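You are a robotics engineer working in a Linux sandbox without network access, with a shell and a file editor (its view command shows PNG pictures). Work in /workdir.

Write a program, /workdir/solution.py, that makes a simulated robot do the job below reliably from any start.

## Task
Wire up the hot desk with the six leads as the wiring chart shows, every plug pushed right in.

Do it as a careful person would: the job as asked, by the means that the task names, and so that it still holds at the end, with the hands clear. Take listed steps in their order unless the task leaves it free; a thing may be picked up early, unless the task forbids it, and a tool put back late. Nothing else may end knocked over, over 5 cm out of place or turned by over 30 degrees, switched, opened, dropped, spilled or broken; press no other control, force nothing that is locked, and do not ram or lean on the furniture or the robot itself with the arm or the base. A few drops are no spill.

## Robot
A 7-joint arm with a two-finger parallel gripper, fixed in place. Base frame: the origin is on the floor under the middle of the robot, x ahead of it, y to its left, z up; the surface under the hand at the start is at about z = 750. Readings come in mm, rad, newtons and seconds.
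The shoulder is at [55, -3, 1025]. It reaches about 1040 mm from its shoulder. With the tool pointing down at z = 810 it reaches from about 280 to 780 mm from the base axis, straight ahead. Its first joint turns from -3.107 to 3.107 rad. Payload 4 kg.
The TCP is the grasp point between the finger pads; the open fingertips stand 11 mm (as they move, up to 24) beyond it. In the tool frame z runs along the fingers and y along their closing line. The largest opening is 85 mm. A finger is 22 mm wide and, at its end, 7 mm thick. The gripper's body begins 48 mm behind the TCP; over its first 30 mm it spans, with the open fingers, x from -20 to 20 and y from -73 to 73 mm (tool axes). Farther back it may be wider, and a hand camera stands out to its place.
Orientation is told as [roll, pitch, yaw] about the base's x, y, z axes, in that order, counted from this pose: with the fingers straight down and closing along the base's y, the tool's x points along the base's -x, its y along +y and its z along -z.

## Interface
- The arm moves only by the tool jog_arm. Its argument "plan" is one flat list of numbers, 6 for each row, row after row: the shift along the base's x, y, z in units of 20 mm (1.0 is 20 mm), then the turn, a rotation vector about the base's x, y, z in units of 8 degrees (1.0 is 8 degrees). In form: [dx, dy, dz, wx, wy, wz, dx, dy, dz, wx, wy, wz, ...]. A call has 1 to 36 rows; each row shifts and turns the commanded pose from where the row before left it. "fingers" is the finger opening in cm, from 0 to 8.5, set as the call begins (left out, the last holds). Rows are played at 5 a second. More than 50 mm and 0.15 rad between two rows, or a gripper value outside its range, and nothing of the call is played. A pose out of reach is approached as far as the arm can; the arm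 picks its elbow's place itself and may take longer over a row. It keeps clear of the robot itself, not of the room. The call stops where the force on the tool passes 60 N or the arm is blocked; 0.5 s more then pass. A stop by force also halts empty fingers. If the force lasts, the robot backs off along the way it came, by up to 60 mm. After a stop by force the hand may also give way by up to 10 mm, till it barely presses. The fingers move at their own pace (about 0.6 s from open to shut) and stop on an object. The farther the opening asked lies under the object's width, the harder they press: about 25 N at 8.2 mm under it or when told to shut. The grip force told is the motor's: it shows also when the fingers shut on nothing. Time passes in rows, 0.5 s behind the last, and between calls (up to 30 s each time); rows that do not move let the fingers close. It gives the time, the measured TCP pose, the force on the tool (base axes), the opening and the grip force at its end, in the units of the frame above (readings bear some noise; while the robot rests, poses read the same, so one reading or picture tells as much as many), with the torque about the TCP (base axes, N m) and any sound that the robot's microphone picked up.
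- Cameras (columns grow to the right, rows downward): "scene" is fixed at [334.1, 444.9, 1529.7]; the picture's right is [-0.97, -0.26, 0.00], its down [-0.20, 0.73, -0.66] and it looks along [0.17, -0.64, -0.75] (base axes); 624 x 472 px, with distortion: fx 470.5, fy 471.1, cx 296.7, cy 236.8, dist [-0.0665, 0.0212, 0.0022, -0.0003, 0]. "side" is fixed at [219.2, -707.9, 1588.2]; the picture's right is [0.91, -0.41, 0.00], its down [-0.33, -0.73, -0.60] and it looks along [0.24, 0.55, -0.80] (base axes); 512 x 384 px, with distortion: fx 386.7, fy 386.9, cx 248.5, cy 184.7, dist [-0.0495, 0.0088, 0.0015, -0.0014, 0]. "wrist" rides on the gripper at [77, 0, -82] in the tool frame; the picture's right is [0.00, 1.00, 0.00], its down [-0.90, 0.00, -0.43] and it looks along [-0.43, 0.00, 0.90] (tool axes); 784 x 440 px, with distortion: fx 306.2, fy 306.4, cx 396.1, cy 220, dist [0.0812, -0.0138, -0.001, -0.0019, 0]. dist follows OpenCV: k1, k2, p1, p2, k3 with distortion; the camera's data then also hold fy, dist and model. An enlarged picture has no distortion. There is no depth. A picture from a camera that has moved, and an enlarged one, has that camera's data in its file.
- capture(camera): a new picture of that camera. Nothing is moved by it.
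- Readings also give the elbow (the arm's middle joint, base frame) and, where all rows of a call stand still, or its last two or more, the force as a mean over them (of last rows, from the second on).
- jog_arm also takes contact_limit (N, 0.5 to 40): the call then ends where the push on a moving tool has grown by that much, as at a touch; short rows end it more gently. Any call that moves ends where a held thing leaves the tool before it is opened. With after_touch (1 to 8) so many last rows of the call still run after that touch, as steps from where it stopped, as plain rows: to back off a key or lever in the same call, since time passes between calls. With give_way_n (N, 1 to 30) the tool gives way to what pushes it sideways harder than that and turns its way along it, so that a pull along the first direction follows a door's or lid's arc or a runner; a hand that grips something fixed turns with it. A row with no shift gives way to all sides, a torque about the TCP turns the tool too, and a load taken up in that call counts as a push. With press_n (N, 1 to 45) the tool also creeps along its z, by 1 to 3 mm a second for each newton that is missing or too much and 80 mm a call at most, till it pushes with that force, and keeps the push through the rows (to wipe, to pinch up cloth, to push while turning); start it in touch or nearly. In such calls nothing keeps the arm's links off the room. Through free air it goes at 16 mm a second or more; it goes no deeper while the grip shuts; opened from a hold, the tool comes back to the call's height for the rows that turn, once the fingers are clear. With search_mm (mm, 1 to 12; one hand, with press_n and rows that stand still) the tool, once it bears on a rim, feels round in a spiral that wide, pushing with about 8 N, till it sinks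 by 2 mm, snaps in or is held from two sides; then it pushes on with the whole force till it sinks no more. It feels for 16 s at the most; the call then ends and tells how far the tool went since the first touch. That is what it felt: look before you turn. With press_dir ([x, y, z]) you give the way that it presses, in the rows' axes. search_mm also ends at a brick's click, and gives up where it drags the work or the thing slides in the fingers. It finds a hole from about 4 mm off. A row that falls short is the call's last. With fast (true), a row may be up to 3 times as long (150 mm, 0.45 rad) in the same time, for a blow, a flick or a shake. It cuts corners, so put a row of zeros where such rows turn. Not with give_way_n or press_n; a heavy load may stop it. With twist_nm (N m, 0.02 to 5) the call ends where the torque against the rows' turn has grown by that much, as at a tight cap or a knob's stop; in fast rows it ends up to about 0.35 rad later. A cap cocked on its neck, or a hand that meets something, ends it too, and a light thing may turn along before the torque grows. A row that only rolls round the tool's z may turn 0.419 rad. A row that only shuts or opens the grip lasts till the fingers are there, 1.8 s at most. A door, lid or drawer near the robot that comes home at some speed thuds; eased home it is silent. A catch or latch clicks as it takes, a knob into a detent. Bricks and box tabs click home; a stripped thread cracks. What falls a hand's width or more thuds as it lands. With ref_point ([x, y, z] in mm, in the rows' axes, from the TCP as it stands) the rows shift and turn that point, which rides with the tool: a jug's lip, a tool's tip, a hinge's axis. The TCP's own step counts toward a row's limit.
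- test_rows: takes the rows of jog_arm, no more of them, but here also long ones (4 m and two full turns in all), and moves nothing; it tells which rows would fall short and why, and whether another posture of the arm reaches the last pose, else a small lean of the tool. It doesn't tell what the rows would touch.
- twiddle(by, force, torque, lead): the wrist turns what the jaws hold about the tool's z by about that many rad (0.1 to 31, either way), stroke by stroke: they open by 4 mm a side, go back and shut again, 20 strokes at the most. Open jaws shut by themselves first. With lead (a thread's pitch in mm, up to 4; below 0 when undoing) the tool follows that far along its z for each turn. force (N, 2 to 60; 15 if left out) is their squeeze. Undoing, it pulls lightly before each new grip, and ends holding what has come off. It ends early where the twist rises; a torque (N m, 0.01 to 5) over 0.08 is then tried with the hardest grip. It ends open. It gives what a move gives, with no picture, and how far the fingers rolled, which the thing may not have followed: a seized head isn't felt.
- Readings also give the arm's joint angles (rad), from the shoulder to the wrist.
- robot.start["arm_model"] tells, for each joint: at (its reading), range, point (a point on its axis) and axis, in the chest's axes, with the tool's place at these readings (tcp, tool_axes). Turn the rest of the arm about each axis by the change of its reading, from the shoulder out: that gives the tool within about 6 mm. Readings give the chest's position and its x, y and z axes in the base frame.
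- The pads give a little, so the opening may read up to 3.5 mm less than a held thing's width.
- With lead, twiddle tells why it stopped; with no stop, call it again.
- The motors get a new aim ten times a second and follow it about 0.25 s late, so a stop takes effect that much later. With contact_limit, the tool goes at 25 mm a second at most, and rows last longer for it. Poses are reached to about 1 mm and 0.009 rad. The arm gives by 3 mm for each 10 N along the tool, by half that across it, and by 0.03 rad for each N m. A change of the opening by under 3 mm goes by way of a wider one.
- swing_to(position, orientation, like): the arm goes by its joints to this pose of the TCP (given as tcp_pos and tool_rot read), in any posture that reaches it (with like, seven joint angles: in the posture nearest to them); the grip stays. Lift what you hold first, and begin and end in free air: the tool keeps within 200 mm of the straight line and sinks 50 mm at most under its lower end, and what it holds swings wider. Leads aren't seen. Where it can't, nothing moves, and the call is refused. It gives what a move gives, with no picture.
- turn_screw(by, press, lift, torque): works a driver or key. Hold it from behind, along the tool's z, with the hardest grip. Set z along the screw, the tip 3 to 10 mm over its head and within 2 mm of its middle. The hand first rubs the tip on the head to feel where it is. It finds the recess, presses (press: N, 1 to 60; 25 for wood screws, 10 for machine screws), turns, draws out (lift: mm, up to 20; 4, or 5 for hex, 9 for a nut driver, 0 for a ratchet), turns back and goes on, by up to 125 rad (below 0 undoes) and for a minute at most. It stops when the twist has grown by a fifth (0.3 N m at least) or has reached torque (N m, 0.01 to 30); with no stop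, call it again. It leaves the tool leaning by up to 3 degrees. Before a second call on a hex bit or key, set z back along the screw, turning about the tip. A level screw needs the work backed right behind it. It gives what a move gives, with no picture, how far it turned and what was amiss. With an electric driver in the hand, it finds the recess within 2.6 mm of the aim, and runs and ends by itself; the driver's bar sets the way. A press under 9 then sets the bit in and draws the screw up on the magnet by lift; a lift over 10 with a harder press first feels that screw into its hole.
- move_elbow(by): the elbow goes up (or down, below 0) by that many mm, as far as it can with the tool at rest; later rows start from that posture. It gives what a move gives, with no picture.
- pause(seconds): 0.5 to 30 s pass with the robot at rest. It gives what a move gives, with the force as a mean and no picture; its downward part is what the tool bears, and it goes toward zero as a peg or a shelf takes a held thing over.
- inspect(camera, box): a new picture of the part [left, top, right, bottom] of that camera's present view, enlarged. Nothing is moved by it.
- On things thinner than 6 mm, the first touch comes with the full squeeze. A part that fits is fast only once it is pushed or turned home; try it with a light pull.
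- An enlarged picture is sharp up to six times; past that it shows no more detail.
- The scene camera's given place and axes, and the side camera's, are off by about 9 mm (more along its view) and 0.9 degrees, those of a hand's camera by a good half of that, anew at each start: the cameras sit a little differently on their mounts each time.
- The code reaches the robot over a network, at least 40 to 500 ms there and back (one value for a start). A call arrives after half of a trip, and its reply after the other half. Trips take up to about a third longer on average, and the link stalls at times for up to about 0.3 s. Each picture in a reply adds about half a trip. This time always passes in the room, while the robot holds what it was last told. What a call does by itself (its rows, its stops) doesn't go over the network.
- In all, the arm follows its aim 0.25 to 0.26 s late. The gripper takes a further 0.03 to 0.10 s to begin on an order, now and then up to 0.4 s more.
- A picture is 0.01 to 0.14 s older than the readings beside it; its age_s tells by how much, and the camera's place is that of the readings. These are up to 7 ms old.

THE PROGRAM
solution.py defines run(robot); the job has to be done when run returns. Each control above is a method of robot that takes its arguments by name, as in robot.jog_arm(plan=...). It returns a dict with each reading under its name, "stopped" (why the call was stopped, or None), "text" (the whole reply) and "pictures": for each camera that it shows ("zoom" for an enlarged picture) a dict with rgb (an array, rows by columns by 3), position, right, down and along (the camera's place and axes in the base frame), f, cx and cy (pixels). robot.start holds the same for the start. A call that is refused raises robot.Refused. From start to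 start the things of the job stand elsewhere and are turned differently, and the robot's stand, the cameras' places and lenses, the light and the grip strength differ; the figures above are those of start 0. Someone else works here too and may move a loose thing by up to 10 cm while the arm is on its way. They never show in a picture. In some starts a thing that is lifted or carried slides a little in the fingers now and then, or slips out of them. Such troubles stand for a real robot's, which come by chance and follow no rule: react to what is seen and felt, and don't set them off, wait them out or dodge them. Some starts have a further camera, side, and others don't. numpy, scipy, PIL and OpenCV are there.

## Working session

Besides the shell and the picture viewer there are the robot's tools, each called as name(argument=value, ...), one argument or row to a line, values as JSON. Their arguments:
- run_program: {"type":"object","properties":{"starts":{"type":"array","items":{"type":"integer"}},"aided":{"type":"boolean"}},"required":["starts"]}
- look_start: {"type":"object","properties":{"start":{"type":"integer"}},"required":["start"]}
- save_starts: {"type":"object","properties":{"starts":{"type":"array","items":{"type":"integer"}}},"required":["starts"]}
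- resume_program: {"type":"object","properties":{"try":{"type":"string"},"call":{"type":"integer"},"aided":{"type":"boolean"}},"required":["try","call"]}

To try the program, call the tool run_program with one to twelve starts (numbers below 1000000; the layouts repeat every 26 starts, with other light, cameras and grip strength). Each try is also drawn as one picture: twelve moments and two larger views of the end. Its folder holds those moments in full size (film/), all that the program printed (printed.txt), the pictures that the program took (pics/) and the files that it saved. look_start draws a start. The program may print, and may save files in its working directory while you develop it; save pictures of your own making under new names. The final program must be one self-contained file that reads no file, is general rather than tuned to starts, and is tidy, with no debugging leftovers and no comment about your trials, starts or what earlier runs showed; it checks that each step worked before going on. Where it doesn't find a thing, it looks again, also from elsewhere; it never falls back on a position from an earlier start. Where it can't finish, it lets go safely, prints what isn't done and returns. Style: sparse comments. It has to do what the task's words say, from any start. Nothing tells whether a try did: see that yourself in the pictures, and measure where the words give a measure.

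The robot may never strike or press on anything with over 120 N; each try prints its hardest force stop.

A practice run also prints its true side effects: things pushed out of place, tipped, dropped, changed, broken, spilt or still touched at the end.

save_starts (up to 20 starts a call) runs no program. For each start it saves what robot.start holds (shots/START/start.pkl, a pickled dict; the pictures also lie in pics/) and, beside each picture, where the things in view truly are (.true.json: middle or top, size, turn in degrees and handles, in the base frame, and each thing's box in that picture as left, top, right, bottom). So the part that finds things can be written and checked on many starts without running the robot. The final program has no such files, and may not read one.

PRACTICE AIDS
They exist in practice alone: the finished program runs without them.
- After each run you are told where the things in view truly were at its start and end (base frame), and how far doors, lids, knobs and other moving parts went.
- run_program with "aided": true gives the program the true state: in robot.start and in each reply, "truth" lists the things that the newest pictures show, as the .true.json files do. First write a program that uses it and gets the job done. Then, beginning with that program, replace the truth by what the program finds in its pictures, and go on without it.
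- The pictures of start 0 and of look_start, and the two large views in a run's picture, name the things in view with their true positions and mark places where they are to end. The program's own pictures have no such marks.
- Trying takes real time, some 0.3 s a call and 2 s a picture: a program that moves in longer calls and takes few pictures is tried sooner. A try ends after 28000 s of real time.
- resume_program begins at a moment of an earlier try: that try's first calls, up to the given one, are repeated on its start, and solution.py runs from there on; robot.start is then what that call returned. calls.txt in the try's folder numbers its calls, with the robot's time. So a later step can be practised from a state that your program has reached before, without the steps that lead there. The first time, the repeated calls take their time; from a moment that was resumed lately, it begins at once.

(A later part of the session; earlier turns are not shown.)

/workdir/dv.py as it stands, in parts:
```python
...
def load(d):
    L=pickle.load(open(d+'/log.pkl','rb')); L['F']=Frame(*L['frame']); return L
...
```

```bash
cd /workdir && cat kin.py; ls runs | tail -30; grep -n "short" -A3 runs/020_start17/log.txt | cut -c1-260 | head -40
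```

```text
from dev import *
d=pickle.load(open('shots/0/start.pkl','rb'))
M=d['arm_model']; chest=np.array(d['chest position'])
def ori(yaw,tilt=0): return Rot.from_euler('xyz',[0,-np.radians(tilt),np.radians(yaw)]).as_matrix()@R0
def fk(q):
    R=np.eye(3); t=np.zeros(3); pts=[]
    for a,p,ax,qq in zip(M['at'],M['point'],M['axis'],q):
        p=np.array(p); ax=np.array(ax); pts.append(R@p+t+chest)
        r=Rot.from_rotvec(ax/np.linalg.norm(ax)*(qq-a)).as_matrix()
        t=t+R@(p-r@p); R=R@r
    return R@M['tcp']+t+chest,R@np.array(M['tool_axes']).T,pts
if __name__=='__main__':
    for i in (1,5,6,13,21):
        s=pickle.load(open(f'shots/{i}/start.pkl','rb'))
        p,R,pts=fk(s['joint angles']); print(p-s['tcp_pos'],Rot.from_matrix(R@R0.T).as_rotvec(),pts[3],s['elbow'])
    print(fk(np.zeros(7)))
    def ik(p,R,j3,q0):
        def f(x):
            q=np.r_[x[:2],j3,x[2:]]; a,b,_=fk(q)
            return np.r_[(a-p)/300,Rot.from_matrix(b@R.T).as_rotvec()]
        r=least_squares(f,np.delete(q0,2)); return np.r_[r.x[:2],j3,r.x[2:]]
    for p in ([590,170,810],[590,-225,810],[590,-575,810],[380,0,775],[450,-600,775]):
        for j3 in (-0.8,0,0.8):
            q=ik(np.array(p),ori(0,15),j3,np.array([np.arctan2(p[1],p[0]),0.7,0,1.6,0,0.7,3.14]))
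            print(p,q,fk(q)[2][3])
016_start0
016_start2
016_start7
017_start1
017_start10
017_start11
017_start12
017_start13
017_start14
017_start3
017_start4
017_start5
017_start6
017_start8
017_start9
018_start4
019_start11
019_start3
020_start15
020_start16
020_start17
020_start18
020_start19
020_start20
020_start21
020_start22
020_start23
020_start24
020_start25
020_start9
16:[59] short: stopped in row 5: the force on the tool changed by as much as was asked; the commanded pose now lies on the row's line, as far along as the tool got [-271.8  229.4   30. ] [0.1, 0.8, 1.02, 2.26, 2.29, -0.92, 0.79]
17-[60] take err [1.9 0.3 3.4] open 0.0 of 4.0 [-0.1  0.  -0.1]
18-[69] survey 3 black:[(-138,222,-4,0.83),(-135,256,-14,0.83)] yellow:[(-68,296,-1,0.84),(-72,232,0,0.69)] white:[(-148,-363,11,0.86),(-165,-302,13,0.86)] green:[(-55,-32,28,0.81),(-87,23,30,0.8)] red:[(-37,-157,-14,0.88),(-54,-219,-15,0.86)]
19-[69] order ['black', 'red', 'green', 'yellow', 'white'] looks 0
--
21:[72] short: stopped in row 6: the force on the tool changed by as much as was asked; the commanded pose now lies on the row's line, as far along as the tool got [-273.2  228.8   26.6] [0.09, 0.81, 1.01, 2.28, 2.27, -0.91, 0.77]
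22-[73] take err [ 0.4 -0.1  0. ] open 2.5 of 4.0 [-0.3  0.   0.9]
23-[75] dragged [ 1.4 -0.1  5.8] 2.5 [-0.1  0.8 -0.8]
24-[84] survey 4 black:[(-145,151,18,0.83),(-141,260,17,0.81)] yellow:[(-68,296,-3,0.83),(-71,231,0,0.69)] white:[(-148,-363,11,0.87),(-165,-302,13,0.86)] green:[(-56,-33,28,0.8),(-87,22,30,0.79)] red:[(-38,-157,-14,0.88),(-55,-219,-15,0.87)]
--
37:[117] short: stopped in row 6: the force on the tool changed by as much as was asked; the commanded pose now lies on the row's line, as far along as the tool got [-124.   271.1   26.2] [-0.19, 0.62, 0.5, 2.27, 1.68, -0.33, 1.57]
38-[118] take err [ 0.9 -1.3 -0.4] open 11.8 of 12 [0.1 0.2 0.6]
39-[121] push OUTLET POWER (0, 0) at [ 1.4 -0.1  0.2] [-10.6  -1.7   1.6] 'snap' [-0.2, 0.7, 0.8, 1.9, 2.1, -0.6, 0.9]
40-[130] survey 7 yellow:[(-67,296,0,0.83),(-67,230,0,0.58)] white:[(-165,-301,13,0.87),(-148,-363,11,0.87)] green:[(-55,-32,28,0.8),(-87,23,30,0.8)] red:[(-38,-157,-15,0.88),(-55,-219,-17,0.86)]
--
59:[182] short: stopped in row 19: the force on the tool changed by as much as was asked; the commanded pose now lies on the row's line, as far along as the tool got [-20.2 -50.2  64.1] [-0.84, 0.76, 0.68, 1.76, 2.21, -0.74, 1.24]
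60-[182] push DOCK AUDIO (0, 0) at [ 0.4 -0.1 -0.9] [-0.8 -0.2  0.1] 'snap' [-0.8, 0.8, 0.7, 1.8, 2.2, -0.7, 1.2]
61-[191] survey 11 yellow:[(-67,296,0,0.84),(-66,230,0,0.59)] white:[(-165,-302,11,0.86),(-148,-363,10,0.86)]
62-[191] order ['yellow', 'white'] looks 0
--
69:[210] short: stopped in row 15: the force on the tool changed by as much as was asked; the commanded pose now lies on the row's line, as far along as the tool got [-61.6 220.6  38. ] [-0.13, 0.74, 0.76, 2.01, 2.22, -0.56, 0.57]
70-[210] STOPPED ABOVE [-4.4  0.1 -1.1]
71-[211] SETBACK
72-[219] survey 13 yellow:[(-39,214,-17,0.71)] white:[(-164,-302,11,0.87),(-148,-363,11,0.87)]
--
75:[222] short: stopped in row 6: the force on the tool changed by as much as was asked; the commanded pose now lies on the row's line, as far along as the tool got [-62.2 216.7  36.4] [0.19, 0.87, 0.92, 2.36, 0.63, -0.43, 1.74]
76-[222] LANDED HIGH [-9.8 -1.1  9.8]
77-[223] SETBACK
78:[230] short: a turn about the tool's z of: [6.283, 0.0]
79-chest position: [-0.1, -0.2, 1024.9]
80-chest axes: [[1.0, -0.0001, 0.0], [0.0001, 1.0, 0.0], [0.0, 0.0, 1.0]] [-156.4 -201.5  240.8] [-2.12, 1.29, -2.01, 1.3, 1.38, 2.05, 3.06]
81:[231] short:  allow a turn about the tool's z of: [6.283, 0.0]
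82-chest position: [-0.1, -0.2, 1024.9]
83-chest axes: [[1.0, 0.0, 0.0], [0.0, 1.0, 0.0], [0.0, 0.0, 1.0]] [-157.  -203.7  241.5] [-2.12, 1.29, -2.01, 1.3, 1.38, 2.05, 3.07]
84-[232] survey 14 yellow:[(-37,214,-18,0.71)] white:[(-164,-302,11,0.88),(-148,-363,10,0.87)]
--
87:[233] short:  allow a turn about the tool's z of: [6.283, 0.0]
88-chest position: [-0.1, -0.2, 1024.9]
89-chest axes: [[1.0, 0.0, 0.0], [0.0, 1.0, 0.0], [0.0, 0.0, 1.0]] [-159.4 -208.   230.8] [-2.13, 1.33, -2.04, 1.34, 1.42, 2.05, 3.06]
90:[234] short:  allow a turn about the tool's z of: [6.283, 0.0]
```

```bash
cd /workdir && sed -n 55,125p runs/020_start17/log.txt | grep -v "^chest pos" | cut -c1-300; ls runs/020_start17; sed -n 215,240p runs/020_start17/calls.txt | cut -c1-300
```

```text
[176] survey 10 yellow:[(-67,296,0,0.84),(-66,230,0,0.57)] white:[(-165,-301,13,0.87),(-148,-363,11,0.87)] green:[(-88,18,50,0.78)]
[176] order ['green', 'yellow', 'white'] looks 0
[176] PLUG green [-88.6  19. ] 50 DOCK AUDIO lean 15 opening 19 slack 0 
[180] take err [0.  0.3 0.8] open 10.1 of 10 [0.1 0.1 0. ]
[182] short: stopped in row 19: the force on the tool changed by as much as was asked; the commanded pose now lies on the row's line, as far along as the tool got [-20.2 -50.2  64.1] [-0.84, 0.76, 0.68, 1.76, 2.21, -0.74, 1.24]
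[182] push DOCK AUDIO (0, 0) at [ 0.4 -0.1 -0.9] [-0.8 -0.2  0.1] 'snap' [-0.8, 0.8, 0.7, 1.8, 2.2, -0.7, 1.2]
[191] survey 11 yellow:[(-67,296,0,0.84),(-66,230,0,0.59)] white:[(-165,-302,11,0.86),(-148,-363,10,0.86)]
[191] order ['yellow', 'white'] looks 0
[191] PLUG yellow [-67.9 296.4] 0 PHONE PC lean 15 opening 23 slack 0 
[195] take err [-0.4 -0.6  0.2] open 14.3 of 14 [-0.  -0.1  0.1]
[199] push PHONE PC (0, 0) at [ 2.2 -0.1 -0.3] [-10.   -0.1   3.2] 'snap' [0.0, 0.7, 0.7, 1.8, 2.4, -0.5, 0.2]
[208] survey 12 yellow:[(-49,219,-8,0.6)] white:[(-165,-302,13,0.87),(-148,-363,11,0.87)]
[208] order ['yellow', 'white'] looks 0
[208] PLUG yellow [-49.6 219.3] -8 DOCK LAN lean 10 opening 23 slack 3 aside [-8. -8.  0.]
[210] short: stopped in row 15: the force on the tool changed by as much as was asked; the commanded pose now lies on the row's line, as far along as the tool got [-61.6 220.6  38. ] [-0.13, 0.74, 0.76, 2.01, 2.22, -0.56, 0.57]
[210] STOPPED ABOVE [-4.4  0.1 -1.1]
[211] SETBACK
[219] survey 13 yellow:[(-39,214,-17,0.71)] white:[(-164,-302,11,0.87),(-148,-363,11,0.87)]
[219] order ['yellow', 'white'] looks 0
[219] PLUG yellow [-39.8 214. ] -17 DOCK LAN lean 35 opening 23 slack 0 aside [-4. -8.  0.]
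[222] short: stopped in row 6: the force on the tool changed by as much as was asked; the commanded pose now lies on the row's line, as far along as the tool got [-62.2 216.7  36.4] [0.19, 0.87, 0.92, 2.36, 0.63, -0.43, 1.74]
[222] LANDED HIGH [-9.8 -1.1  9.8]
[223] SETBACK
[230] short: a turn about the tool's z of: [6.283, 0.0]
chest axes: [[1.0, -0.0001, 0.0], [0.0001, 1.0, 0.0], [0.0, 0.0, 1.0]] [-156.4 -201.5  240.8] [-2.12, 1.29, -2.01, 1.3, 1.38, 2.05, 3.06]
[231] short:  allow a turn about the tool's z of: [6.283, 0.0]
chest axes: [[1.0, 0.0, 0.0], [0.0, 1.0, 0.0], [0.0, 0.0, 1.0]] [-157.  -203.7  241.5] [-2.12, 1.29, -2.01, 1.3, 1.38, 2.05, 3.07]
[232] survey 14 yellow:[(-37,214,-18,0.71)] white:[(-164,-302,11,0.88),(-148,-363,10,0.87)]
[232] order ['yellow', 'white'] looks 0
[232] PLUG white [-164.9 -302.2] 12 DOCK USB lean 15 opening 25 slack 0 
[233] short:  allow a turn about the tool's z of: [6.283, 0.0]
chest axes: [[1.0, 0.0, 0.0], [0.0, 1.0, 0.0], [0.0, 0.0, 1.0]] [-159.4 -208.   230.8] [-2.13, 1.33, -2.04, 1.34, 1.42, 2.05, 3.06]
[234] short:  allow a turn about the tool's z of: [6.283, 0.0]
chest axes: [[1.0, 0.0, 0.0], [0.0, 1.0, 0.0], [0.0, 0.0, 1.0]] [-160.8 -210.1  226.4] [-2.14, 1.34, -2.04, 1.35, 1.43, 2.04, 3.07]
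[235] short:  allow a turn about the tool's z of: [6.283, 0.0]
chest axes: [[1.0, 0.0, 0.0], [0.0, 1.0, 0.0], [0.0, 0.0, 1.0]] [-160.8 -208.3  241.1] [-2.14, 1.31, -2.05, 1.33, 1.41, 2.05, 3.06]
[236] short:  allow a turn about the tool's z of: [6.283, 0.0]
chest axes: [[1.0, 0.0, 0.0], [0.0, 1.0, 0.0], [0.0, 0.0, 1.0]] [-161.1 -207.6  244. ] [-2.14, 1.3, -2.05, 1.33, 1.41, 2.05, 3.06]
[236] SETBACK
[237] short:  allow a turn about the tool's z of: [6.283, 0.0]
chest axes: [[1.0, 0.0, 0.0], [0.0, 1.0, 0.0], [0.0, 0.0, 1.0]] [-161.4 -209.5  243.4] [-2.14, 1.3, -2.05, 1.32, 1.41, 2.05, 3.06]
[238] short:  allow a turn about the tool's z of: [6.283, 0.0]
chest axes: [[1.0, 0.0, 0.0], [0.0, 1.0, 0.0], [0.0, 0.0, 1.0]] [-161.8 -211.2  243.4] [-2.14, 1.3, -2.05, 1.32, 1.41, 2.05, 3.06]
[245] survey 15 yellow:[(-37,214,-17,0.71)] white:[(-165,-301,11,0.87),(-148,-363,11,0.86)]
[245] order ['yellow', 'white'] looks 0
[245] PLUG white [-165.1 -302. ] 12 DOCK USB lean 15 opening 25 slack 0 
[246] short:  allow a turn about the tool's z of: [6.109, 0.0]
chest axes: [[1.0, 0.0, 0.0], [0.0, 1.0, 0.0], [0.0, 0.0, 1.0]] [-182.  -178.9  113.3] [-2.24, 1.72, -2.22, 1.76, 1.63, 2.03, 3.06]
[247] short:  allow a turn about the tool's z of: [6.109, 0.0]
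chest axes: [[1.0, 0.0, 0.0], [0.0, 1.0, 0.0], [0.0, 0.0, 1.0]] [-181.5 -178.9  112.1] [-2.23, 1.74, -2.24, 1.76, 1.64, 2.05, 3.06]
[248] SETBACK
[249] short:  allow a turn about the tool's z of: [6.283, 0.0]
chest axes: [[1.0, 0.0, 0.0], [0.0, 1.0, 0.0], [0.0, 0.0, 1.0]] [-177.2 -199.2  174.1] [-2.21, 1.54, -2.19, 1.58, 1.53, 2.05, 3.06]
[250] short:  allow a turn about the tool's z of: [6.283, 0.0]
chest axes: [[1.0, 0.0, 0.0], [0.0, 1.0, 0.0], [0.0, 0.0, 1.0]] [-175.4 -203.5  182.7] [-2.2, 1.52, -2.18, 1.55, 1.53, 2.06, 3.06]
[257] survey 16 yellow:[(-37,214,-18,0.71)] white:[(-148,-363,11,0.88),(-165,-301,11,0.88)]
[257] order ['yellow', 'white'] looks 0
[257] PULL white [-165.2 -301.8] 12 set() {'merit': 10.2, 'move': array([-20. ,   0. , -11.5]), 'back': 0.0, 'goal': array([-185.2, -301.8]), 'yaw': 0, 'lean': 0} slack 0
[258] short:  allow a turn about the tool's z of: [6.109, 0.0]
calls.txt
film
film.png
log.pkl
log.txt
pics
printed.txt
solution.py
215 463.7 s capture
216 465.7 s jog_arm
217 465.8 s capture
218 467.8 s jog_arm
219 467.9 s capture
220 474.9 s jog_arm
221 478.3 s jog_arm
222 480.2 s jog_arm
223 482.7 s jog_arm
224 484.9 s jog_arm
225 485.0 s capture
226 487.4 s jog_arm
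227 487.5 s capture
228 489.7 s jog_arm
229 489.8 s capture
230 491.4 s jog_arm
231 492.2 s jog_arm
232 492.3 s capture
233 497.7 s jog_arm
234 498.5 s jog_arm
235 500.1 s jog_arm
236 501.0 s jog_arm
237 502.3 s jog_arm
238 503.1 s jog_arm
239 503.2 s capture
240 504.9 s jog_arm
```

```bash
cd /workdir && grep -v "^chest pos" runs/020_start9/log.txt | awk '/^\[2[6-9][0-9]\]|^\[3[0-2][0-9]\]|^chest/' | cut -c1-300 | head -60; python3 -c "
import pickle,numpy as np
d=pickle.load(open('shots/0/start.pkl','rb'));print(d['arm_model']); print(d['text'])"
```

```text
[260] survey 15 black:[(-73,346,13,0.84),(-82,303,-25,0.75)]
[260] order ['black'] looks 0
[260] PLUG black [-82.3 303.1] -26 DOCK POWER lean 15 opening 21 slack 0 aside [ 12. -12.   0.]
[264] take err [-0.1 -0.3  0.2] open 11.0 of 12 [ 0.3 -0.2  0.3]
[267] push DOCK POWER (0, 0) at [ 0.7 -0.1  0.3] [-10.8   1.7   3.5] 'snap' [-0.1, 0.6, 0.2, 2.0, 2.7, -0.4, 0.6]
[276] survey 16 black:[(-59,362,50,0.81)]
[276] order ['black'] looks 0
[276] PULL black [-59.7 362.2] 50 {'blue', 'yellow'} {'merit': -6.5, 'move': array([-150.,   40.,    0.]), 'back': 131.0, 'goal': array([-185.5,  360.8]), 'yaw': 29, 'lean': 30} slack 8
[279] short: stopped in row 5: the force on the tool changed by as much as was asked; the commanded pose now lies on the row's line, as far along as the tool got [-131.2  272.4   31.1] [0.92, 0.99, 0.79, 1.66, 2.8, -1.16, 0.9]
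[280] take err [1.9 2.7 4.3] open 0.1 of 4.0 [1.1 0.4 0.9]
[289] survey 17 black:[(-58,363,53,0.77)]
[289] order ['black'] looks 0
[289] PLUG black [-58.9 363.2] 53 OUTLET POWER lean 30 opening 21 slack 20 aside [-24.  12.   0.]
[293] take err [-0.8 -1.6  0.3] open 11.6 of 12 [-0.7  0.2  0.5]
[297] push OUTLET POWER (0, 0) at [ 1.6  0.  -0.6] [-7.8  1.2  0.2] 'snap' [0.3, 0.6, 0.5, 2.3, 0.8, -0.3, 2.2]
[305] short: a turn about the tool's z of: [6.283, 0.0]
chest axes: [[1.0, -0.0001, 0.0], [0.0001, 1.0, 0.0], [0.0, 0.0, 1.0]] [-161.5 -199.4  239.3] [-1.39, 1.29, -2.02, 1.35, 1.36, 2.05, 3.06]
[306] short:  allow a turn about the tool's z of: [6.283, 0.0]
chest axes: [[1.0, 0.0, 0.0], [0.0, 1.0, 0.0], [0.0, 0.0, 1.0]] [-161.2 -201.3  239.5] [-1.38, 1.29, -2.01, 1.34, 1.37, 2.05, 3.06]
[307] survey 18
[307] order [] looks 0
[308] short:  allow a turn about the tool's z of: [6.283, 0.0]
chest axes: [[1.0, 0.0, 0.0], [0.0, 1.0, 0.0], [0.0, 0.0, 1.0]] [-155.8 -206.1  232.3] [-1.38, 1.31, -2.03, 1.34, 1.4, 2.05, 3.06]
[309] short:  allow a turn about the tool's z of: [6.283, 0.0]
chest axes: [[1.0, 0.0, 0.0], [0.0, 1.0, 0.0], [0.0, 0.0, 1.0]] [-150.6 -210.7  224.9] [-1.37, 1.34, -2.05, 1.34, 1.44, 2.05, 3.06]
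[310] short:  allow a turn about the tool's z of: [6.283, 0.0]
chest axes: [[1.0, 0.0, 0.0], [0.0, 1.0, 0.0], [0.0, 0.0, 1.0]] [-145.2 -214.8  218.3] [-1.36, 1.36, -2.05, 1.34, 1.47, 2.05, 3.06]
[310] LOOSE MONITOR VIDEO False [-122.6  135.1  154.8] 33.9
[311] short:  allow a turn about the tool's z of: [6.283, 0.0]
chest axes: [[1.0, 0.0, 0.0], [0.0, 1.0, 0.0], [0.0, 0.0, 1.0]] [-145.  -212.9  232.3] [-1.36, 1.33, -2.06, 1.32, 1.45, 2.06, 3.06]
[312] short:  allow a turn about the tool's z of: [6.283, 0.0]
chest axes: [[1.0, 0.0, 0.0], [0.0, 1.0, 0.0], [0.0, 0.0, 1.0]] [-146.2 -212.5  240.2] [-1.36, 1.31, -2.04, 1.31, 1.43, 2.05, 3.06]
[313] short:  allow a turn about the tool's z of: [6.109, 0.0]
chest axes: [[1.0, 0.0, 0.0], [0.0, 1.0, 0.0], [0.0, 0.0, 1.0]] [-123.6 -220.2  210.7] [-1.33, 1.42, -2.13, 1.34, 1.56, 2.05, 3.06]
[314] short:  allow a turn about the tool's z of: [6.109, 0.0]
chest axes: [[1.0, 0.0, 0.0], [0.0, 1.0, 0.0], [0.0, 0.0, 1.0]] [-113.9 -222.5  195.2] [-1.32, 1.48, -2.17, 1.36, 1.63, 2.05, 3.06]
[315] short:  allow a turn about the tool's z of: [6.109, 0.0]
chest axes: [[1.0, 0.0, 0.0], [0.0, 1.0, 0.0], [0.0, 0.0, 1.0]] [-111.2 -225.   190.4] [-1.32, 1.49, -2.17, 1.35, 1.63, 2.04, 3.06]
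[315] LOOSE SPEAKER AUDIO False [-86.3  28.2 127. ] 23.8
[320] short: stopped in row 6: the force on the tool changed by as much as was asked; the commanded pose now lies on the row's line, as far along as the tool got [ -27.4 -173.5   65.4] [-1.35, 1.6, -1.84, 1.57, 1.66, 1.52, 2.94]
[320] press READER USB [0.2 0.1 0.2] [-1.4  1.3  2.2] 15.8 
[325] short: stopped in row 7: the force on the tool changed by as much as was asked; the commanded pose now lies on the row's line, as far along as the tool got [ -23.  -100.    62.5] [-1.25, 1.55, -1.79, 1.68, 1.63, 1.56, 2.71]
[325] press DOCK VIDEO [ 0.2 -0.   0.2] [-1.8 -0.8 -0.3] 20.5 
chest axes: [[1.0, 0.0, 0.0], [0.0, 1.0, 0.0], [0.0, 0.0, 1.0]] [-161.3 -200.7  237.9] [-1.39, 1.3, -2.02, 1.34, 1.37, 2.05, 3.07]
chest axes: [[1.0, 0.0, 0.0], [0.0, 1.0, 0.0], [0.0, 0.0, 1.0]] [-161.1 -202.1  238.1] [-1.39, 1.29, -2.01, 1.34, 1.37, 2.05, 3.06]
chest axes: [[1.0, 0.0, 0.0], [0.0, 1.0, 0.0], [0.0, 0.0, 1.0]] [-155.7 -206.2  231.5] [-1.38, 1.32, -2.03, 1.35, 1.41, 2.05, 3.06]
chest axes: [[1.0, 0.0, 0.0], [0.0, 1.0, 0.0], [0.0, 0.0, 1.0]] [-149.7 -211.6  223.9] [-1.37, 1.35, -2.05, 1.35, 1.45, 2.05, 3.06]
chest axes: [[1.0, 0.0, 0.0], [0.0, 1.0, 0.0], [0.0, 0.0, 1.0]] [-144.3 -215.1  217.6] [-1.36, 1.36, -2.06, 1.34, 1.47, 2.05, 3.06]
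chest axes: [[1.0, 0.0, 0.0], [0.0, 1.0, 0.0], [0.0, 0.0, 1.0]] [-144.5 -213.3  232.1] [-1.36, 1.34, -2.06, 1.32, 1.46, 2.06, 3.06]
chest axes: [[1.0, 0.0, 0.0], [0.0, 1.0, 0.0], [0.0, 0.0, 1.0]] [-145.5 -212.8  239.1] [-1.36, 1.31, -2.05, 1.31, 1.44, 2.05, 3.06]
chest axes: [[1.0, 0.0, 0.0], [0.0, 1.0, 0.0], [0.0, 0.0, 1.0]] [-122.8 -220.7  206.9] [-1.33, 1.44, -2.14, 1.34, 1.57, 2.05, 3.06]
chest axes: [[1.0, 0.0, 0.0], [0.0, 1.0, 0.0], [0.0, 0.0, 1.0]] [-115.6 -223.   195.7] [-1.33, 1.47, -2.15, 1.36, 1.6, 2.03, 3.06]
chest axes: [[1.0, 0.0, 0.0], [0.0, 1.0, 0.0], [0.0, 0.0, 1.0]] [-104.5 -224.3  180. ] [-1.3, 1.52, -2.18, 1.36, 1.68, 2.05, 3.06]
chest axes: [[1.0, 0.0, 0.0], [0.0, 1.0, 0.0], [0.0, 0.0, 1.0]] [-109.4 -223.5  209.7] [-1.31, 1.45, -2.17, 1.32, 1.62, 2.05, 3.06]
chest axes: [[1.0, 0.0, 0.0], [0.0, 1.0, 0.0], [0.0, 0.0, 1.0]] [-112.1 -223.9  211.1] [-1.31, 1.44, -2.16, 1.32, 1.61, 2.06, 3.06]
chest axes: [[1.0, 0.0, 0.0], [0.0, 1.0, 0.0], [0.0, 0.0, 1.0]] [ -42.3 -220.4  103.3] [-1.39, 1.57, -1.92, 1.47, 1.63, 1.59, 3.06]
chest axes: [[1.0, 0.0, 0.0], [0.0, 1.0, 0.0], [0.0, 0.0, 1.0]] [ -42.8 -222.7  102.5] [-1.39, 1.57, -1.92, 1.47, 1.63, 1.59, 3.06]
chest axes: [[1.0, 0.0, 0.0], [0.0, 1.0, 0.0], [0.0, 0.0, 1.0]] [ -43.2 -226.3   97.9] [-1.39, 1.58, -1.93, 1.46, 1.65, 1.6, 3.06]
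chest axes: [[1.0, 0.0, 0.0], [0.0, 1.0, 0.0], [0.0, 0.0, 1.0]] [ -81.7 -229.3  128. ] [-1.46, 1.56, -2.0, 1.52, 1.61, 1.67, 3.06]
chest axes: [[1.0, 0.0, 0.0], [0.0, 1.0, 0.0], [0.0, 0.0, 1.0]] [ -81.  -230.6  127.9] [-1.47, 1.55, -1.98, 1.52, 1.6, 1.65, 3.06]
{'at': [-1.05313, 0.28222, 0.00681, 1.45456, -0.00192, 1.40499, -2.08165], 'range': [[-3.05433, 3.05433], [-2.19911, 2.19911], [-3.05433, 3.05433], [0.03491, 2.53073], [-3.05433, 3.05433], [-2.04204, 2.04204], [-3.05433, 3.05433]], 'point': [[60.0, 0.0, -128.4], [55.3, -2.7, 0.0], [78.8, -56.7, 202.1], [113.3, -104.5, 404.1], [219.4, -280.7, 369.7], [270.6, -371.8, 352.2], [270.8, -371.7, 184.7]], 'axis': [[0.0, 0.0, 1.0], [0.869, 0.4948, 0.0], [-0.1378, 0.2419, -0.9605], [0.8722, 0.4891, -0.0019], [-0.4821, 0.8604, 0.1651], [0.8724, 0.4888, 0.0001], [0.0, 0.0, 1.0]], 'slides': [False, False, False, False, False, False, False], 'tcp': [270.8, -371.7, 42.7], 'tool_axes': [[-1.0, 0.0001, -0.0001], [0.0001, 1.0, 0.0], [0.0, 0.0, -1.0]]}
t: 0.0
tcp_pos: [270.9, -371.6, 1067.5]
tool_rot: [0.0, 0.0, 0.0]
contact_force: [-0.3, 0.2, -0.3]
torque: [0.0, 0.01, 0.02]
opening: 85.1
grasp_force: 0.2
joint angles: [-1.052, 0.283, 0.007, 1.454, -0.002, 1.405, -2.082]
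elbow: [112.4, -104.3, 1431.1]
chest position: [0.2, 0.1, 1024.8]
chest axes: [[1.0, 0.0, 0.0], [0.0, 1.0, 0.0], [0.0, 0.0, 1.0]]
```

```bash
cd /workdir && grep -nE "green|AUDIO|LOOSE|LODGED|take err" runs/020_start23/log.txt | grep -v "survey\|order" | cut -c1-220 | tail -42; echo; cat runs/0{17,20}_start*/log.txt | grep "\] push" | grep -v "'snap'" | sed -E 's/\[-?[0-9.]+, .*$//' | cut -c1-120
```

```text
6:[25] take err [-0.2  0.4 -0.4] open 11.8 of 12 [0.  0.  0.3]
11:[40] take err [0.2 0.8 0.3] open 11.8 of 12 [ 0.1 -0.1 -0. ]
16:[56] take err [ 0.3 -0.7  0.6] open 14.2 of 14 [-0.  -0.1  0. ]
21:[72] take err [-0.1  0.2 -0.3] open 14.6 of 14 [-0.  -0.   0.1]
27:[87] take err [-0.3 -0.2  0.1] open 14.5 of 14 [ 0.1 -0.1  0.1]
33:[102] take err [-0.7 -0.4  0.2] open 14.5 of 14 [ 0.1 -0.1 -0.3]
39:[118] take err [-1.  -0.2 -0.3] open 16.2 of 16 [ 0.2 -0.1  0.6]
44:[137] take err [-0.3  0.2  0. ] open 16.1 of 16 [-0.6 -0.6  1.9]
49:[152] take err [ 0.5  0.4 -0.2] open 20.5 of 20 [ 0.  -0.1 -0.1]
54:[167] take err [0.  0.2 0. ] open 3.3 of 5.0 [-0.   0.1  0.1]
59:[181] take err [ 0.4  0.4 -0.7] open 20.4 of 20 [-0.1  0.   0.9]
63:[193] PLUG green [-114.1   28.8] -76 SPEAKER AUDIO lean 20 opening 19 slack 0 
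64:[197] take err [-0.7  0.8  1. ] open 9.6 of 10 [-0.1  0.1 -0.1]
66:[200] push SPEAKER AUDIO (0, 0) at [ 0.2 -0.  -0.8] [-0.4  0.6  0.4] 'snap' [0.5, 1.0, 0.7, 1.3, 2.1, -1.0, 1.2]
69:[209] PLUG green [-111.8  171.7] 98 DOCK AUDIO lean 10 opening 16 slack 3 aside [-4.  4.  0.]
75:[221] PULL green [-117.1  164.2] 83 {'blue', 'black'} {'merit': -5.0, 'move': array([ -40., -120.,    0.]), 'back': 62.0, 'goal': array([-154.9,   43.8]), 'yaw': 81, 'lean': 30} slack 3
76:[225] take err [-0.8 -0.2 -0.1] open 1.0 of 3.5 [-0.1 -0.3  0.9]
79:[234] PULL green [-117.9  164.9] 86 {'blue'} {'merit': -4.9, 'move': array([ -90., -150.,    0.]), 'back': 62.0, 'goal': array([-202. ,   13.8]), 'yaw': 80, 'lean': 30} slack 3
81:[238] take err [ 0.5 -2.7  1.8] open 0.0 of 3.5 [-0.3 -0.1  1.6]
84:[247] PLUG green [-124.9  154.8] 67 DOCK AUDIO lean 15 opening 19 slack 0 
85:[251] take err [ 0.2 -0.1 -0.1] open 10.1 of 10 [-0.  -0.2  0.2]
87:[254] push DOCK AUDIO (0, 0) at [-11.9  -0.8  -0.1] [-2.5  0.1  0.7] '' [1.0, 0.9, 0.9, 1.6, 2.1, -0.9, 1.0]
89:[257] push DOCK AUDIO (0, 2.5) at [-5.2 -0.1  0.8] [-1.8 -0.2 -0.6] '' [1.0, 0.9, 0.9, 1.6, 2.1, -0.9, 1.0]
90:[260] push DOCK AUDIO (0, 2.5) at [4.3 0.1 3. ] [-10.1   1.6   5.7] '' [1.0, 0.9, 0.9, 1.5, 2.1, -0.9, 1.0]
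94:[274] CAME OUT set() LODGED {'DOCK AUDIO'}
111:[313] press DOCK AUDIO [ 6.4 -0.3  1.6] [-7.1  0.5  6.7] 0.0 
112:[316] press DOCK AUDIO [ 4.7 -0.6  0.4] [-13.6   0.6   3.5] 9.9 
114:[319] press DOCK AUDIO [ 1.9 -0.5 -1.2] [2.9 0.8 0.6] 10.1 
120:[334] press SPEAKER AUDIO [ 0.4 -0.8 -0.6] [-0.5  0.2 -0.1] 9.8 

[176] push PHONE PC (0, 0) at [-9.2 -0.1  1.3] [-0.3  0.1  1.7] '' 
[183] push PHONE PC (0, 2.5) at [-4.9  0.1  1.2] [-1.2 -0.5 -0.6] '' 
[284] push MONITOR VIDEO (0, 0) at [-0.  -0.4 -0.6] [ 1.3 -0.7  2. ] '' 
[349] push DOCK VIDEO (0, 0) at [-6.6 -3.1  0.8] [-2.  -0.4 -0.7] '' 
[186] push PHONE PC (0, 0) at [-3.5 -0.   0.6] [-2.1 -0.5  0. ] '' 
[359] push OUTLET DATA (0, 0) at [-6.3  0.3 -0. ] [-0.5  0.3  0.3] '' 
[113] push PHONE PC (0, 0) at [-1.   0.   0.4] [-0.3  1.1 -0.5] '' 
[166] push SPEAKER AUDIO (0, 0) at [-0.3 -0.4 -1.3] [1.6 1.2 0. ] '' 
[106] push OUTLET DATA (0, 0) at [-3.   0.2  1.1] [-1.5  0.1  2.2] '' 
[172] push PHONE PC (0, 0) at [-4.5  0.6  0.7] [-0.2 -0.8 -0.3] '' 
[79] push DOCK POWER (0, 0) at [ 0.2  0.3 -2.2] [ 3.7 -1.2 -3.3] '' 
[149] push PHONE PC (0, 0) at [-1.1  0.4  1.4] [ 0.1  0.  -0.5] '' 
[61] push SPEAKER AUDIO (0, 0) at [-1.1  0.  -1.2] [ 0.3 -0.2 -0.6] '' 
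[80] push DOCK AUDIO (0, 0) at [-12.   -2.6  -1.3] [-0.5 -0.7 -0.5] '' 
[83] push DOCK AUDIO (0, 2.5) at [-11.3  -0.4   0.4] [-0.   0.3 -0.1] '' 
[89] push DOCK AUDIO (0, -2.5) at [-10.3  -0.   -2.3] [-1.3  0.5  0.4] '' 
[94] push DOCK AUDIO (-2, 1) at [-9.5 -3.3 -0.6] [-0.8 -0.7 -0.4] '' 
[99] push DOCK AUDIO (2, 1) at [-8.2  2.4 -0.9] [-0.3 -0.6 -0.2] '' 
[102] push DOCK AUDIO (2, 1) at [5.4 3.4 0.2] [ 0.1  1.1 -0.3] '' 
[45] push OUTLET DATA (0, 0) at [-5.   0.1 -2.3] [ 0.3  0.3 -2.8] '' 
[48] push OUTLET DATA (0, 0) at [0.  0.2 0.2] [-14.6  -0.8   4.7] '' 
[142] push PHONE PC (0, 0) at [-3.9  0.3  0.9] [-0.2 -0.   0.7] '' 
[245] push MONITOR VIDEO (0, 0) at [-0.8 -0.1 -0.4] [ 2.4  0.  -1.3] '' 
[124] push PHONE PC (0, 0) at [-4.6  0.2  1.3] [-1.5  0.2  1.6] '' 
[221] push MONITOR VIDEO (0, 0) at [-0.5 -0.4 -0.6] [ 2.2  0.4 -1.9] '' 
[275] push DOCK AUDIO (0, 0) at [-2.   0.3 -2.5] [-1.  -0.1  0.3] '' 
[123] push PHONE PC (0, 0) at [-4.2 -0.2  1.1] [-1.   0.9  0.9] '' 
[78] push OUTLET POWER (0, 0) at [-12.1  -0.1   1.5] [-2.5 -0.7 -0.4] '' 
[155] push PHONE PC (0, 0) at [-5.4  0.1  1.5] [ 2.8 -0.1  0.4] '' 
[254] push DOCK AUDIO (0, 0) at [-11.9  -0.8  -0.1] [-2.5  0.1  0.7] '' 
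[257] push DOCK AUDIO (0, 2.5) at [-5.2 -0.1  0.8] [-1.8 -0.2 -0.6] '' 
[260] push DOCK AUDIO (0, 2.5) at [4.3 0.1 3. ] [-10.1   1.6   5.7] '' 
[151] push PHONE PC (0, 0) at [-3.9 -0.   0.9] [-1.3 -0.6  0.2] '' 
[101] push SPEAKER AUDIO (0, 0) at [-0.2  0.1 -1.4] [-0.4 -0.3  0. ] '' 
[166] push OUTLET DATA (0, 0) at [-5.6  0.1  0.5] [ 0.1  0.1 -0.1] '' 
```

```bash
cd /workdir && cat src/c_leads.py; cat dv.py ed.py
```

```text
# ---------------------------------------------------------------- the leads on the desk

Plug = namedtuple("Plug", "colour centre yaw score course", defaults=[0.0, None])
DESK_FRONT, DESK_BACK, DESK_RIGHT, DESK_LEFT = -326.0, -8.0, -560.0, 600.0
CORD_HEIGHTS = np.arange(3, 47, 3.5)
SURE, FAINT = 0.62, 0.22


def desk_colour(view):
    """What the bare desk would look like at each pixel."""
    points = grid(np.arange(-300, -10, 6), np.arange(DESK_RIGHT, DESK_LEFT, 6), [0])
    columns, rows = view.project(points[view.sees(points)]).astype(int).T
    seen = view.rgb[rows, columns].astype(np.float32)
    seen = seen[seen.mean(1) > 0.6 * np.percentile(seen.mean(1), 80)]
    small = cv2.resize(view.rgb, None, fx=0.25, fy=0.25, interpolation=cv2.INTER_AREA).astype(np.float32) + 1
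    desk = np.broadcast_to(np.median(seen, 0), small.shape)
    for slack in (0.4, 0.2, 0.12, 0.08):
        off = np.log(small / desk)
        bare = ((np.abs(off.mean(2)) < slack) & (np.ptp(off, axis=2) < 0.15)).astype(np.float32)[..., None] + 1e-4
        blend = np.where(bare > 0.5, small, desk) * bare
        desk = cv2.GaussianBlur(blend, (0, 0), 6) / cv2.GaussianBlur(bare, (0, 0), 6)[..., None]
    return cv2.resize(desk, view.rgb.shape[1::-1])


def tints(ratio):
    """For each lead, how much of its colour (0 to 1) is in a picture divided by the desk's colour."""
    r, g, b = cv2.split(ratio)
    top, low = np.maximum(np.maximum(r, g), b), np.minimum(np.minimum(r, g), b)
    level = np.maximum(top, 0.45)
    maps = {"red": (r - np.maximum(g, b)) / level / 0.6, "green": (g - np.maximum(r, b)) / level / 0.37,
            "blue": (b - np.maximum(r, g)) / level / 0.43, "yellow": (np.minimum(r, g) - b) / level / 0.58,
            "black": (0.6 - top) / 0.22 - 4 * np.clip(top - low - 0.1, 0, 1)}
    # in shade, white is no lighter than the desk but still a little bluer
    bluish = np.minimum((cv2.GaussianBlur(maps["blue"], (0, 0), 0.7) - 0.025) / 0.055, (low - 0.8) / 0.15)
    bluish[cv2.dilate(maps["blue"], np.ones((9, 9))) > 0.3] = 0
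    maps["white"] = np.maximum((low - 1.03) / 0.15, bluish)
    return {colour: np.clip(tint * 1.15 - 0.15, 0, 1) for colour, tint in maps.items()}


@lru_cache(maxsize=None)
def plug_stencil(kind, yaw, cell, slant=(0, 0)):
    """Weights that sum a top view of a lead's colour to about 1 on a plug's body and to much less elsewhere.

    slant is how far the plug's height drags its outline out, lengthwise and crosswise."""
    n = int(32 / cell)
    ahead, left = np.moveaxis(plane([-n * cell, -n * cell, 0], [0, cell, 0], [cell, 0, 0], (2 * n + 1,) * 2)
                              @ turn(yaw), -1, 0)[:2]

    def patch(x0, x1, y0, y1):
        soft = [np.clip(d / cell + 0.5, 0, 1) for d in (ahead - x0, x1 - ahead, abs(left) - y0, y1 - abs(left))]
        weights = np.prod(soft, 0)
        return weights / weights.sum()

    half, side = np.array([BODY, kind.width]) / 2 + np.multiply(slant, (0.6, 0.3) if kind.round else (0.7, 0.8))
    return (0.25 * patch(-half, half, -9, 2.5) + 0.6 * patch(-half, half, 2.5, side)
            + 0.15 * patch(-half - 14, -half, -9, 2) - 0.4 * patch(-half, half, side, side + 6)
            - 0.1 * patch(half, half + 10, -9, 3) - 0.25 * patch(half, half + 10, 3, side + 1)
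            - 0.15 * patch(-half - 12, -half, 4.5, side + 4)).astype(np.float32)


def block(xs, ys, zs, spacing):
    return grid(*[np.linspace(low, high, int((high - low) / spacing) + 2) for low, high in (xs, ys, zs)])


def plug_parts(plug):
    """Points that fill a plug's body, its sleeve and its tip."""
    kind, half = KIND[plug.colour], BODY / 2
    parts = (((-half, half), kind.width, kind.height), ((-half - SLEEVE, -half), 7, 7),
             ((half, half + kind.tip), kind.tip_w, kind.tip_h))
    return [plug.centre + block(xs, (-w / 2, w / 2), (-h / 2, h / 2), 5) @ turn(plug.yaw).T for xs, w, h in parts]


def covers(plug, points, length, width):
    """Whether points lie within a length and a width of a plug's centre, seen from above."""
    return np.all(np.abs((points - plug.centre) @ turn(plug.yaw))[..., :2] < [length, width], -1)


class TopView:
    """A view's tints cast on the desk, at a pixel for each millimetre."""
    CORNER = np.array([DESK_FRONT, DESK_RIGHT])

    def __init__(self, view):
        self.eye = view.eye
        shape = int(DESK_BACK - DESK_FRONT), int(DESK_LEFT - DESK_RIGHT)
        pixels = view.project(plane([*self.CORNER, 0], [0, 1, 0], [1, 0, 0], shape)).astype(np.float32)
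        ratio = (view.rgb / desk_colour(view)).astype(np.float32)
        self.maps = tints(cv2.remap(ratio, pixels, None, cv2.INTER_LINEAR, borderValue=(0.9, 0.9, 0.9)))
        self.maps["any"] = np.max(list(self.maps.values()), 0)
        self.maps["seen"] = cv2.remap(np.ones(ratio.shape[:2], np.float32), pixels, None, cv2.INTER_NEAREST)

    def cast(self, points):
        """The pixels on which points fall."""
        spread = self.eye[2] / (self.eye[2] - points[..., 2:])
        spots = self.eye[:2] + (points[..., :2] - self.eye[:2]) * spread - self.CORNER
        return np.ascontiguousarray(spots[..., ::-1], np.float32)

    def sees(self, point):
        return map_coordinates(self.maps["seen"], self.cast(point)[::-1, None], order=0)[0] > 0.5

    def rays(self, colour):
        """Points, at each of the cords' heights, that this view shows in a colour."""
        spots = np.argwhere(self.maps[colour][::2, ::2] > 0.5)[:5000] * 2 + self.CORNER
        share = CORD_HEIGHTS[:, None, None] / self.eye[2]
        return np.c_[spots, np.zeros(len(spots))] * (1 - share) + self.eye * share

    def erase(self, colours, points):
        hull = cv2.convexHull(np.round(self.cast(points)).astype(np.int32))
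        for colour in colours:
            cv2.polylines(cv2.fillConvexPoly(self.maps[colour], hull, 0), [hull], True, 0, 5)


class Survey:
    """The desk in front of the rail as several views of the hand camera show it."""

    def __init__(self, views):
        self.tops = [TopView(view) for view in views]
        self.plans = {}

    def shown(self, colour, points, covered=True):
        """How surely the two nearest views show a colour at a 2D array of points.

        With covered, another lead may hide it in one of them."""
        casts = [top.cast(points) for top in self.tops]
        own, other, seen = (np.array([cv2.remap(top.maps[name], cast, None, cv2.INTER_LINEAR)
                                      for top, cast in zip(self.tops, casts)]) for name in (colour, "any", "seen"))
        away = [np.hypot(points[..., 0] - top.eye[0], points[..., 1] - top.eye[1]) for top in self.tops]
        pair = np.argsort(np.where(seen > 0.5, away, 1e6), 0)[:2]
        own, other, seen = (np.take_along_axis(values, pair, 0) for values in (own, other, seen))
        return np.minimum(own.max(0), np.where(seen > 0.5, other if covered else own, 1).min(0))

    def cloud(self, colour):
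        """Points that a colour fills."""
        rays = np.concatenate([top.rays(colour) for top in self.tops] + [np.zeros((len(CORD_HEIGHTS), 1, 3))], 1)
        points = rays[self.shown(colour, rays, covered=False) > 0.5]
        return points[np.unique(np.round(points / 1.5).astype(int) @ [1 << 24, 1 << 12, 1], return_index=True)[1]]

    def on_plan(self, colour, spots):
        """How much of a colour is over spots on the desk, counting most for what lies low."""
        if colour not in self.plans:
            points, plan = self.cloud(colour), np.zeros_like(self.tops[0].maps["seen"])
            cells = np.clip(np.round(points[:, :2] - TopView.CORNER).astype(int), 0, np.array(plan.shape) - 1)
            np.maximum.at(plan, tuple(cells.T), np.interp(points[:, 2], [4, 10], [1, 0.7]))
            self.plans[colour] = cv2.GaussianBlur(cv2.dilate(plan, np.ones((3, 3))), (0, 0), 1.3)
        return map_coordinates(self.plans[colour], (spots - TopView.CORNER).T, order=1)

    def trace(self, plug, length):
        """The course of the cord behind a plug: for each 5 mm its x, y, heading and how well it is seen."""
        start = plug.centre[:2] - heading(plug.yaw)[:2] * (BODY / 2 + 3)
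        paths, merits, bends = np.r_[start, plug.yaw, 1.0][None, None], np.zeros(1), np.arange(-12, 13, 3.0)
        for _ in range(int(length / 5)):
            yaws = (paths[:, -1, 2:3] + bends).ravel()
            parents = np.repeat(np.arange(len(paths)), len(bends))
            spots = paths[parents, -1, :2] - 5 * np.c_[np.cos(np.radians(yaws)), np.sin(np.radians(yaws))]
            seen = self.on_plan(plug.colour, spots)
            merits = merits[parents] + seen - np.tile(bends / 22, len(paths)) ** 2
            order = np.argsort(-merits)
            cells = np.round(np.c_[spots, yaws / 4][order]).astype(int) @ [1 << 24, 1 << 12, 1]
            best = order[np.sort(np.unique(cells, return_index=True)[1])[:100]]
            paths = np.concatenate([paths[parents[best]], np.c_[spots, yaws, seen][best, None]], 1)
            merits = merits[best]
        return paths[0, 1:]

    def refine(self, plug):
        """The best fit near a rough find."""
        kind, reach, middle = KIND[plug.colour], 5, plug.centre.copy()
        rays = np.array([top.eye - middle for top in self.tops]) @ turn(plug.yaw)
        slant = np.abs(rays[:, :2] / rays[:, 2:]).min(0) * kind.height / 2
        if plug.colour == "white":
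            slant, middle[2] = slant * 0, middle[2] + 0.45 * kind.height
        stencil, fits = plug_stencil(kind, 0, 1.0, tuple(np.round(slant * 2) / 2)), []
        n = len(stencil) // 2 + reach
        square = plane([-n, -n, 0], [0, 1, 0], [1, 0, 0], (2 * n + 1,) * 2)
        local = self.shown(plug.colour, square + middle)
        for yaw in plug.yaw + np.arange(-12, 13, 1.5):
            pixels = np.ascontiguousarray((square @ turn(yaw).T + n)[..., 1::-1], np.float32)
            score = cv2.matchTemplate(cv2.remap(local, pixels, None, cv2.INTER_LINEAR), stencil, cv2.TM_CCORR)
            i, j = np.array(np.unravel_index(score[1:-1, 1:-1].argmax(), (2 * reach - 1,) * 2)) + 1
            fine = np.clip([peak_offset(*score[i - 1:i + 2, j]), peak_offset(*score[i, j - 1:j + 2])], -1, 1)
            centre = plug.centre + turn(yaw) @ np.r_[fine + [i, j] - reach, 0]
            fits.append(Plug(plug.colour, centre, wrap(yaw), float(score[i, j])))
        return max(fits, key=lambda fit: fit.score)

    def judge(self, rough):
        """Fits a plug, and turns it so that its cord leaves at the back. A cord at neither or both ends scores low."""
        plug = self.refine(rough)
        both = [plug, plug._replace(yaw=plug.yaw + 180)]
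        tails = [min(self.trace(way, 55)[2:, 3].mean() / 0.6, 1) for way in both]
        if tails[1] > tails[0] + 0.2:
            plug, tails = self.refine(both[1]), tails[::-1]
        doubt = 0.5 * max(0.6 - tails[0], 0) + np.interp(plug.score, [0.55, 0.7], [0.4, 0.1]) * tails[1] ** 2
        ahead = plug.centre + heading(plug.yaw) * 45
        in_view = any(top.sees(ahead) for top in self.tops) or ahead[0] > DESK_BACK - 20
        return plug._replace(score=float(plug.score - doubt - 0.4 * (not in_view and plug.score < SURE)))

    def plugs(self, colour, count):
        """As many of a lead's likeliest loose plugs as are asked for and found, best first."""
        kind, cell, yaws, found = KIND[colour], 2.0, range(-180, 180, 10), []
        z = kind.height / 2
        corner = [DESK_FRONT, DESK_RIGHT, z + 0.45 * kind.height * (colour == "white")]
        points = plane(corner, [0, cell, 0], [cell, 0, 0], np.array(self.tops[0].maps["seen"].shape) // 2)
        top = self.shown(colour, points)
        scores = np.array([cv2.filter2D(top, -1, plug_stencil(kind, yaw, cell), borderType=cv2.BORDER_CONSTANT)
                           for yaw in yaws])
        score = scores.max(0)
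        for _ in range(12):
            i, j = np.unravel_index(score.argmax(), score.shape)
            if score[i, j] < FAINT or sum(plug.score > SURE for plug in found) >= count:
                break
            found.append(self.judge(Plug(colour, np.r_[points[i, j, :2], z], yaws[scores[:, i, j].argmax()])))
            score[covers(found[-1], points, 30, 10)] = -1
            score[max(i - 3, 0):i + 4, max(j - 3, 0):j + 4] = -1
        best = []
        for plug in sorted(found, key=lambda plug: -plug.score):
            if plug.score > FAINT and not any(covers(other, plug.centre, 45 if plug.score < SURE else 25, 9)
                                              for other in best):
                best.append(plug)
        DBG[colour] = [round(p.score, 2) for p in best]
        return [plug._replace(course=self.trace(plug, 160)) for plug in best[:count]]

    def filled(self, name, colour):
        """How surely a cord of this colour comes out of a socket."""
        points = grid(np.arange(-56, -43, 2), SOCKETS[name][0] + np.arange(-8, 9), np.arange(36, 45, 2))
        return self.shown(colour, points.reshape(7, -1, 3)).max(1).mean()

    def cords(self, plugs):
        """For each colour, the points that its cord fills; the plugs are erased from the views for this."""
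        for top, plug in itertools.product(self.tops, plugs):
            body, sleeve, tip = plug_parts(plug)
            top.erase([plug.colour], body)
            top.erase([plug.colour], sleeve)
            top.erase(["black", "white"], tip)
        return {colour: self.cloud(colour) for colour in CHART}
DBG = {}
import core
from core import *
import pickle,time,glob,json
from mont import mont
np.set_printoptions(precision=1,suppress=True,linewidth=200)
def bgr(a): return np.ascontiguousarray(a[...,::-1])
def load(d):
    L=pickle.load(open(d+'/log.pkl','rb')); L['F']=Frame(*L['frame']); return L
def top(views,z=5,x0=30,x1=-340,y0=520,y1=-480,cell=1.0):
    P=plane([x0,y0,z],[0,-cell,0],[-cell,0,0],(int((x0-x1)/cell),int((y0-y1)/cell)))
    ims=np.array([v.sample(v.rgb,P) for v in views])
    d=np.array([np.where(v.sees(P),np.abs(P[...,1]-v.eye[1]),1e6) for v in views])
    k=d.argmin(0)
    return np.take_along_axis(ims,k[None,...,None],0)[0]
def kept(d):
    K=pickle.load(open(d+'/log.pkl','rb'))
    for k in K:
        for p in k.get("pictures", []) + ([k["picture"]] if "picture" in k else []):
            if isinstance(p['rgb'],bytes): p['rgb']=cv2.imdecode(np.frombuffer(p['rgb'],np.uint8),1)
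    c=[k for k in K if k['what']=='cal'][-1]
    return K,Frame(*c['frame']),c['mount']
def seq(d,out='v/seq.png',cols=2,scale=0.9,sel=None):
    K,F,m=kept(d); ims=[];lab=[]
    for n,k in enumerate(k for k in K if k['what']=='survey'):
        if sel is not None and n not in sel: continue
        ims.append(bgr(top([View(p,F,m) for p in k['pictures']],x0=30,x1=-290))); lab.append(f"{n} [{k.get('call')}] w{len(k['wired'])}")
    mont(ims,out,cols,scale,lab)
def edit(path,*pairs):
    s=open(path).read()
    for a,b in pairs:
        assert s.count(a)==1,(s.count(a),a)
        s=s.replace(a,b)
    open(path,'w').write(s)
def between(path,a,b,new):
    s=open(path).read(); i=s.index(a); j=s.index(b,i) if b else len(s)
    open(path,'w').write(s[:i]+new+s[j:])
```

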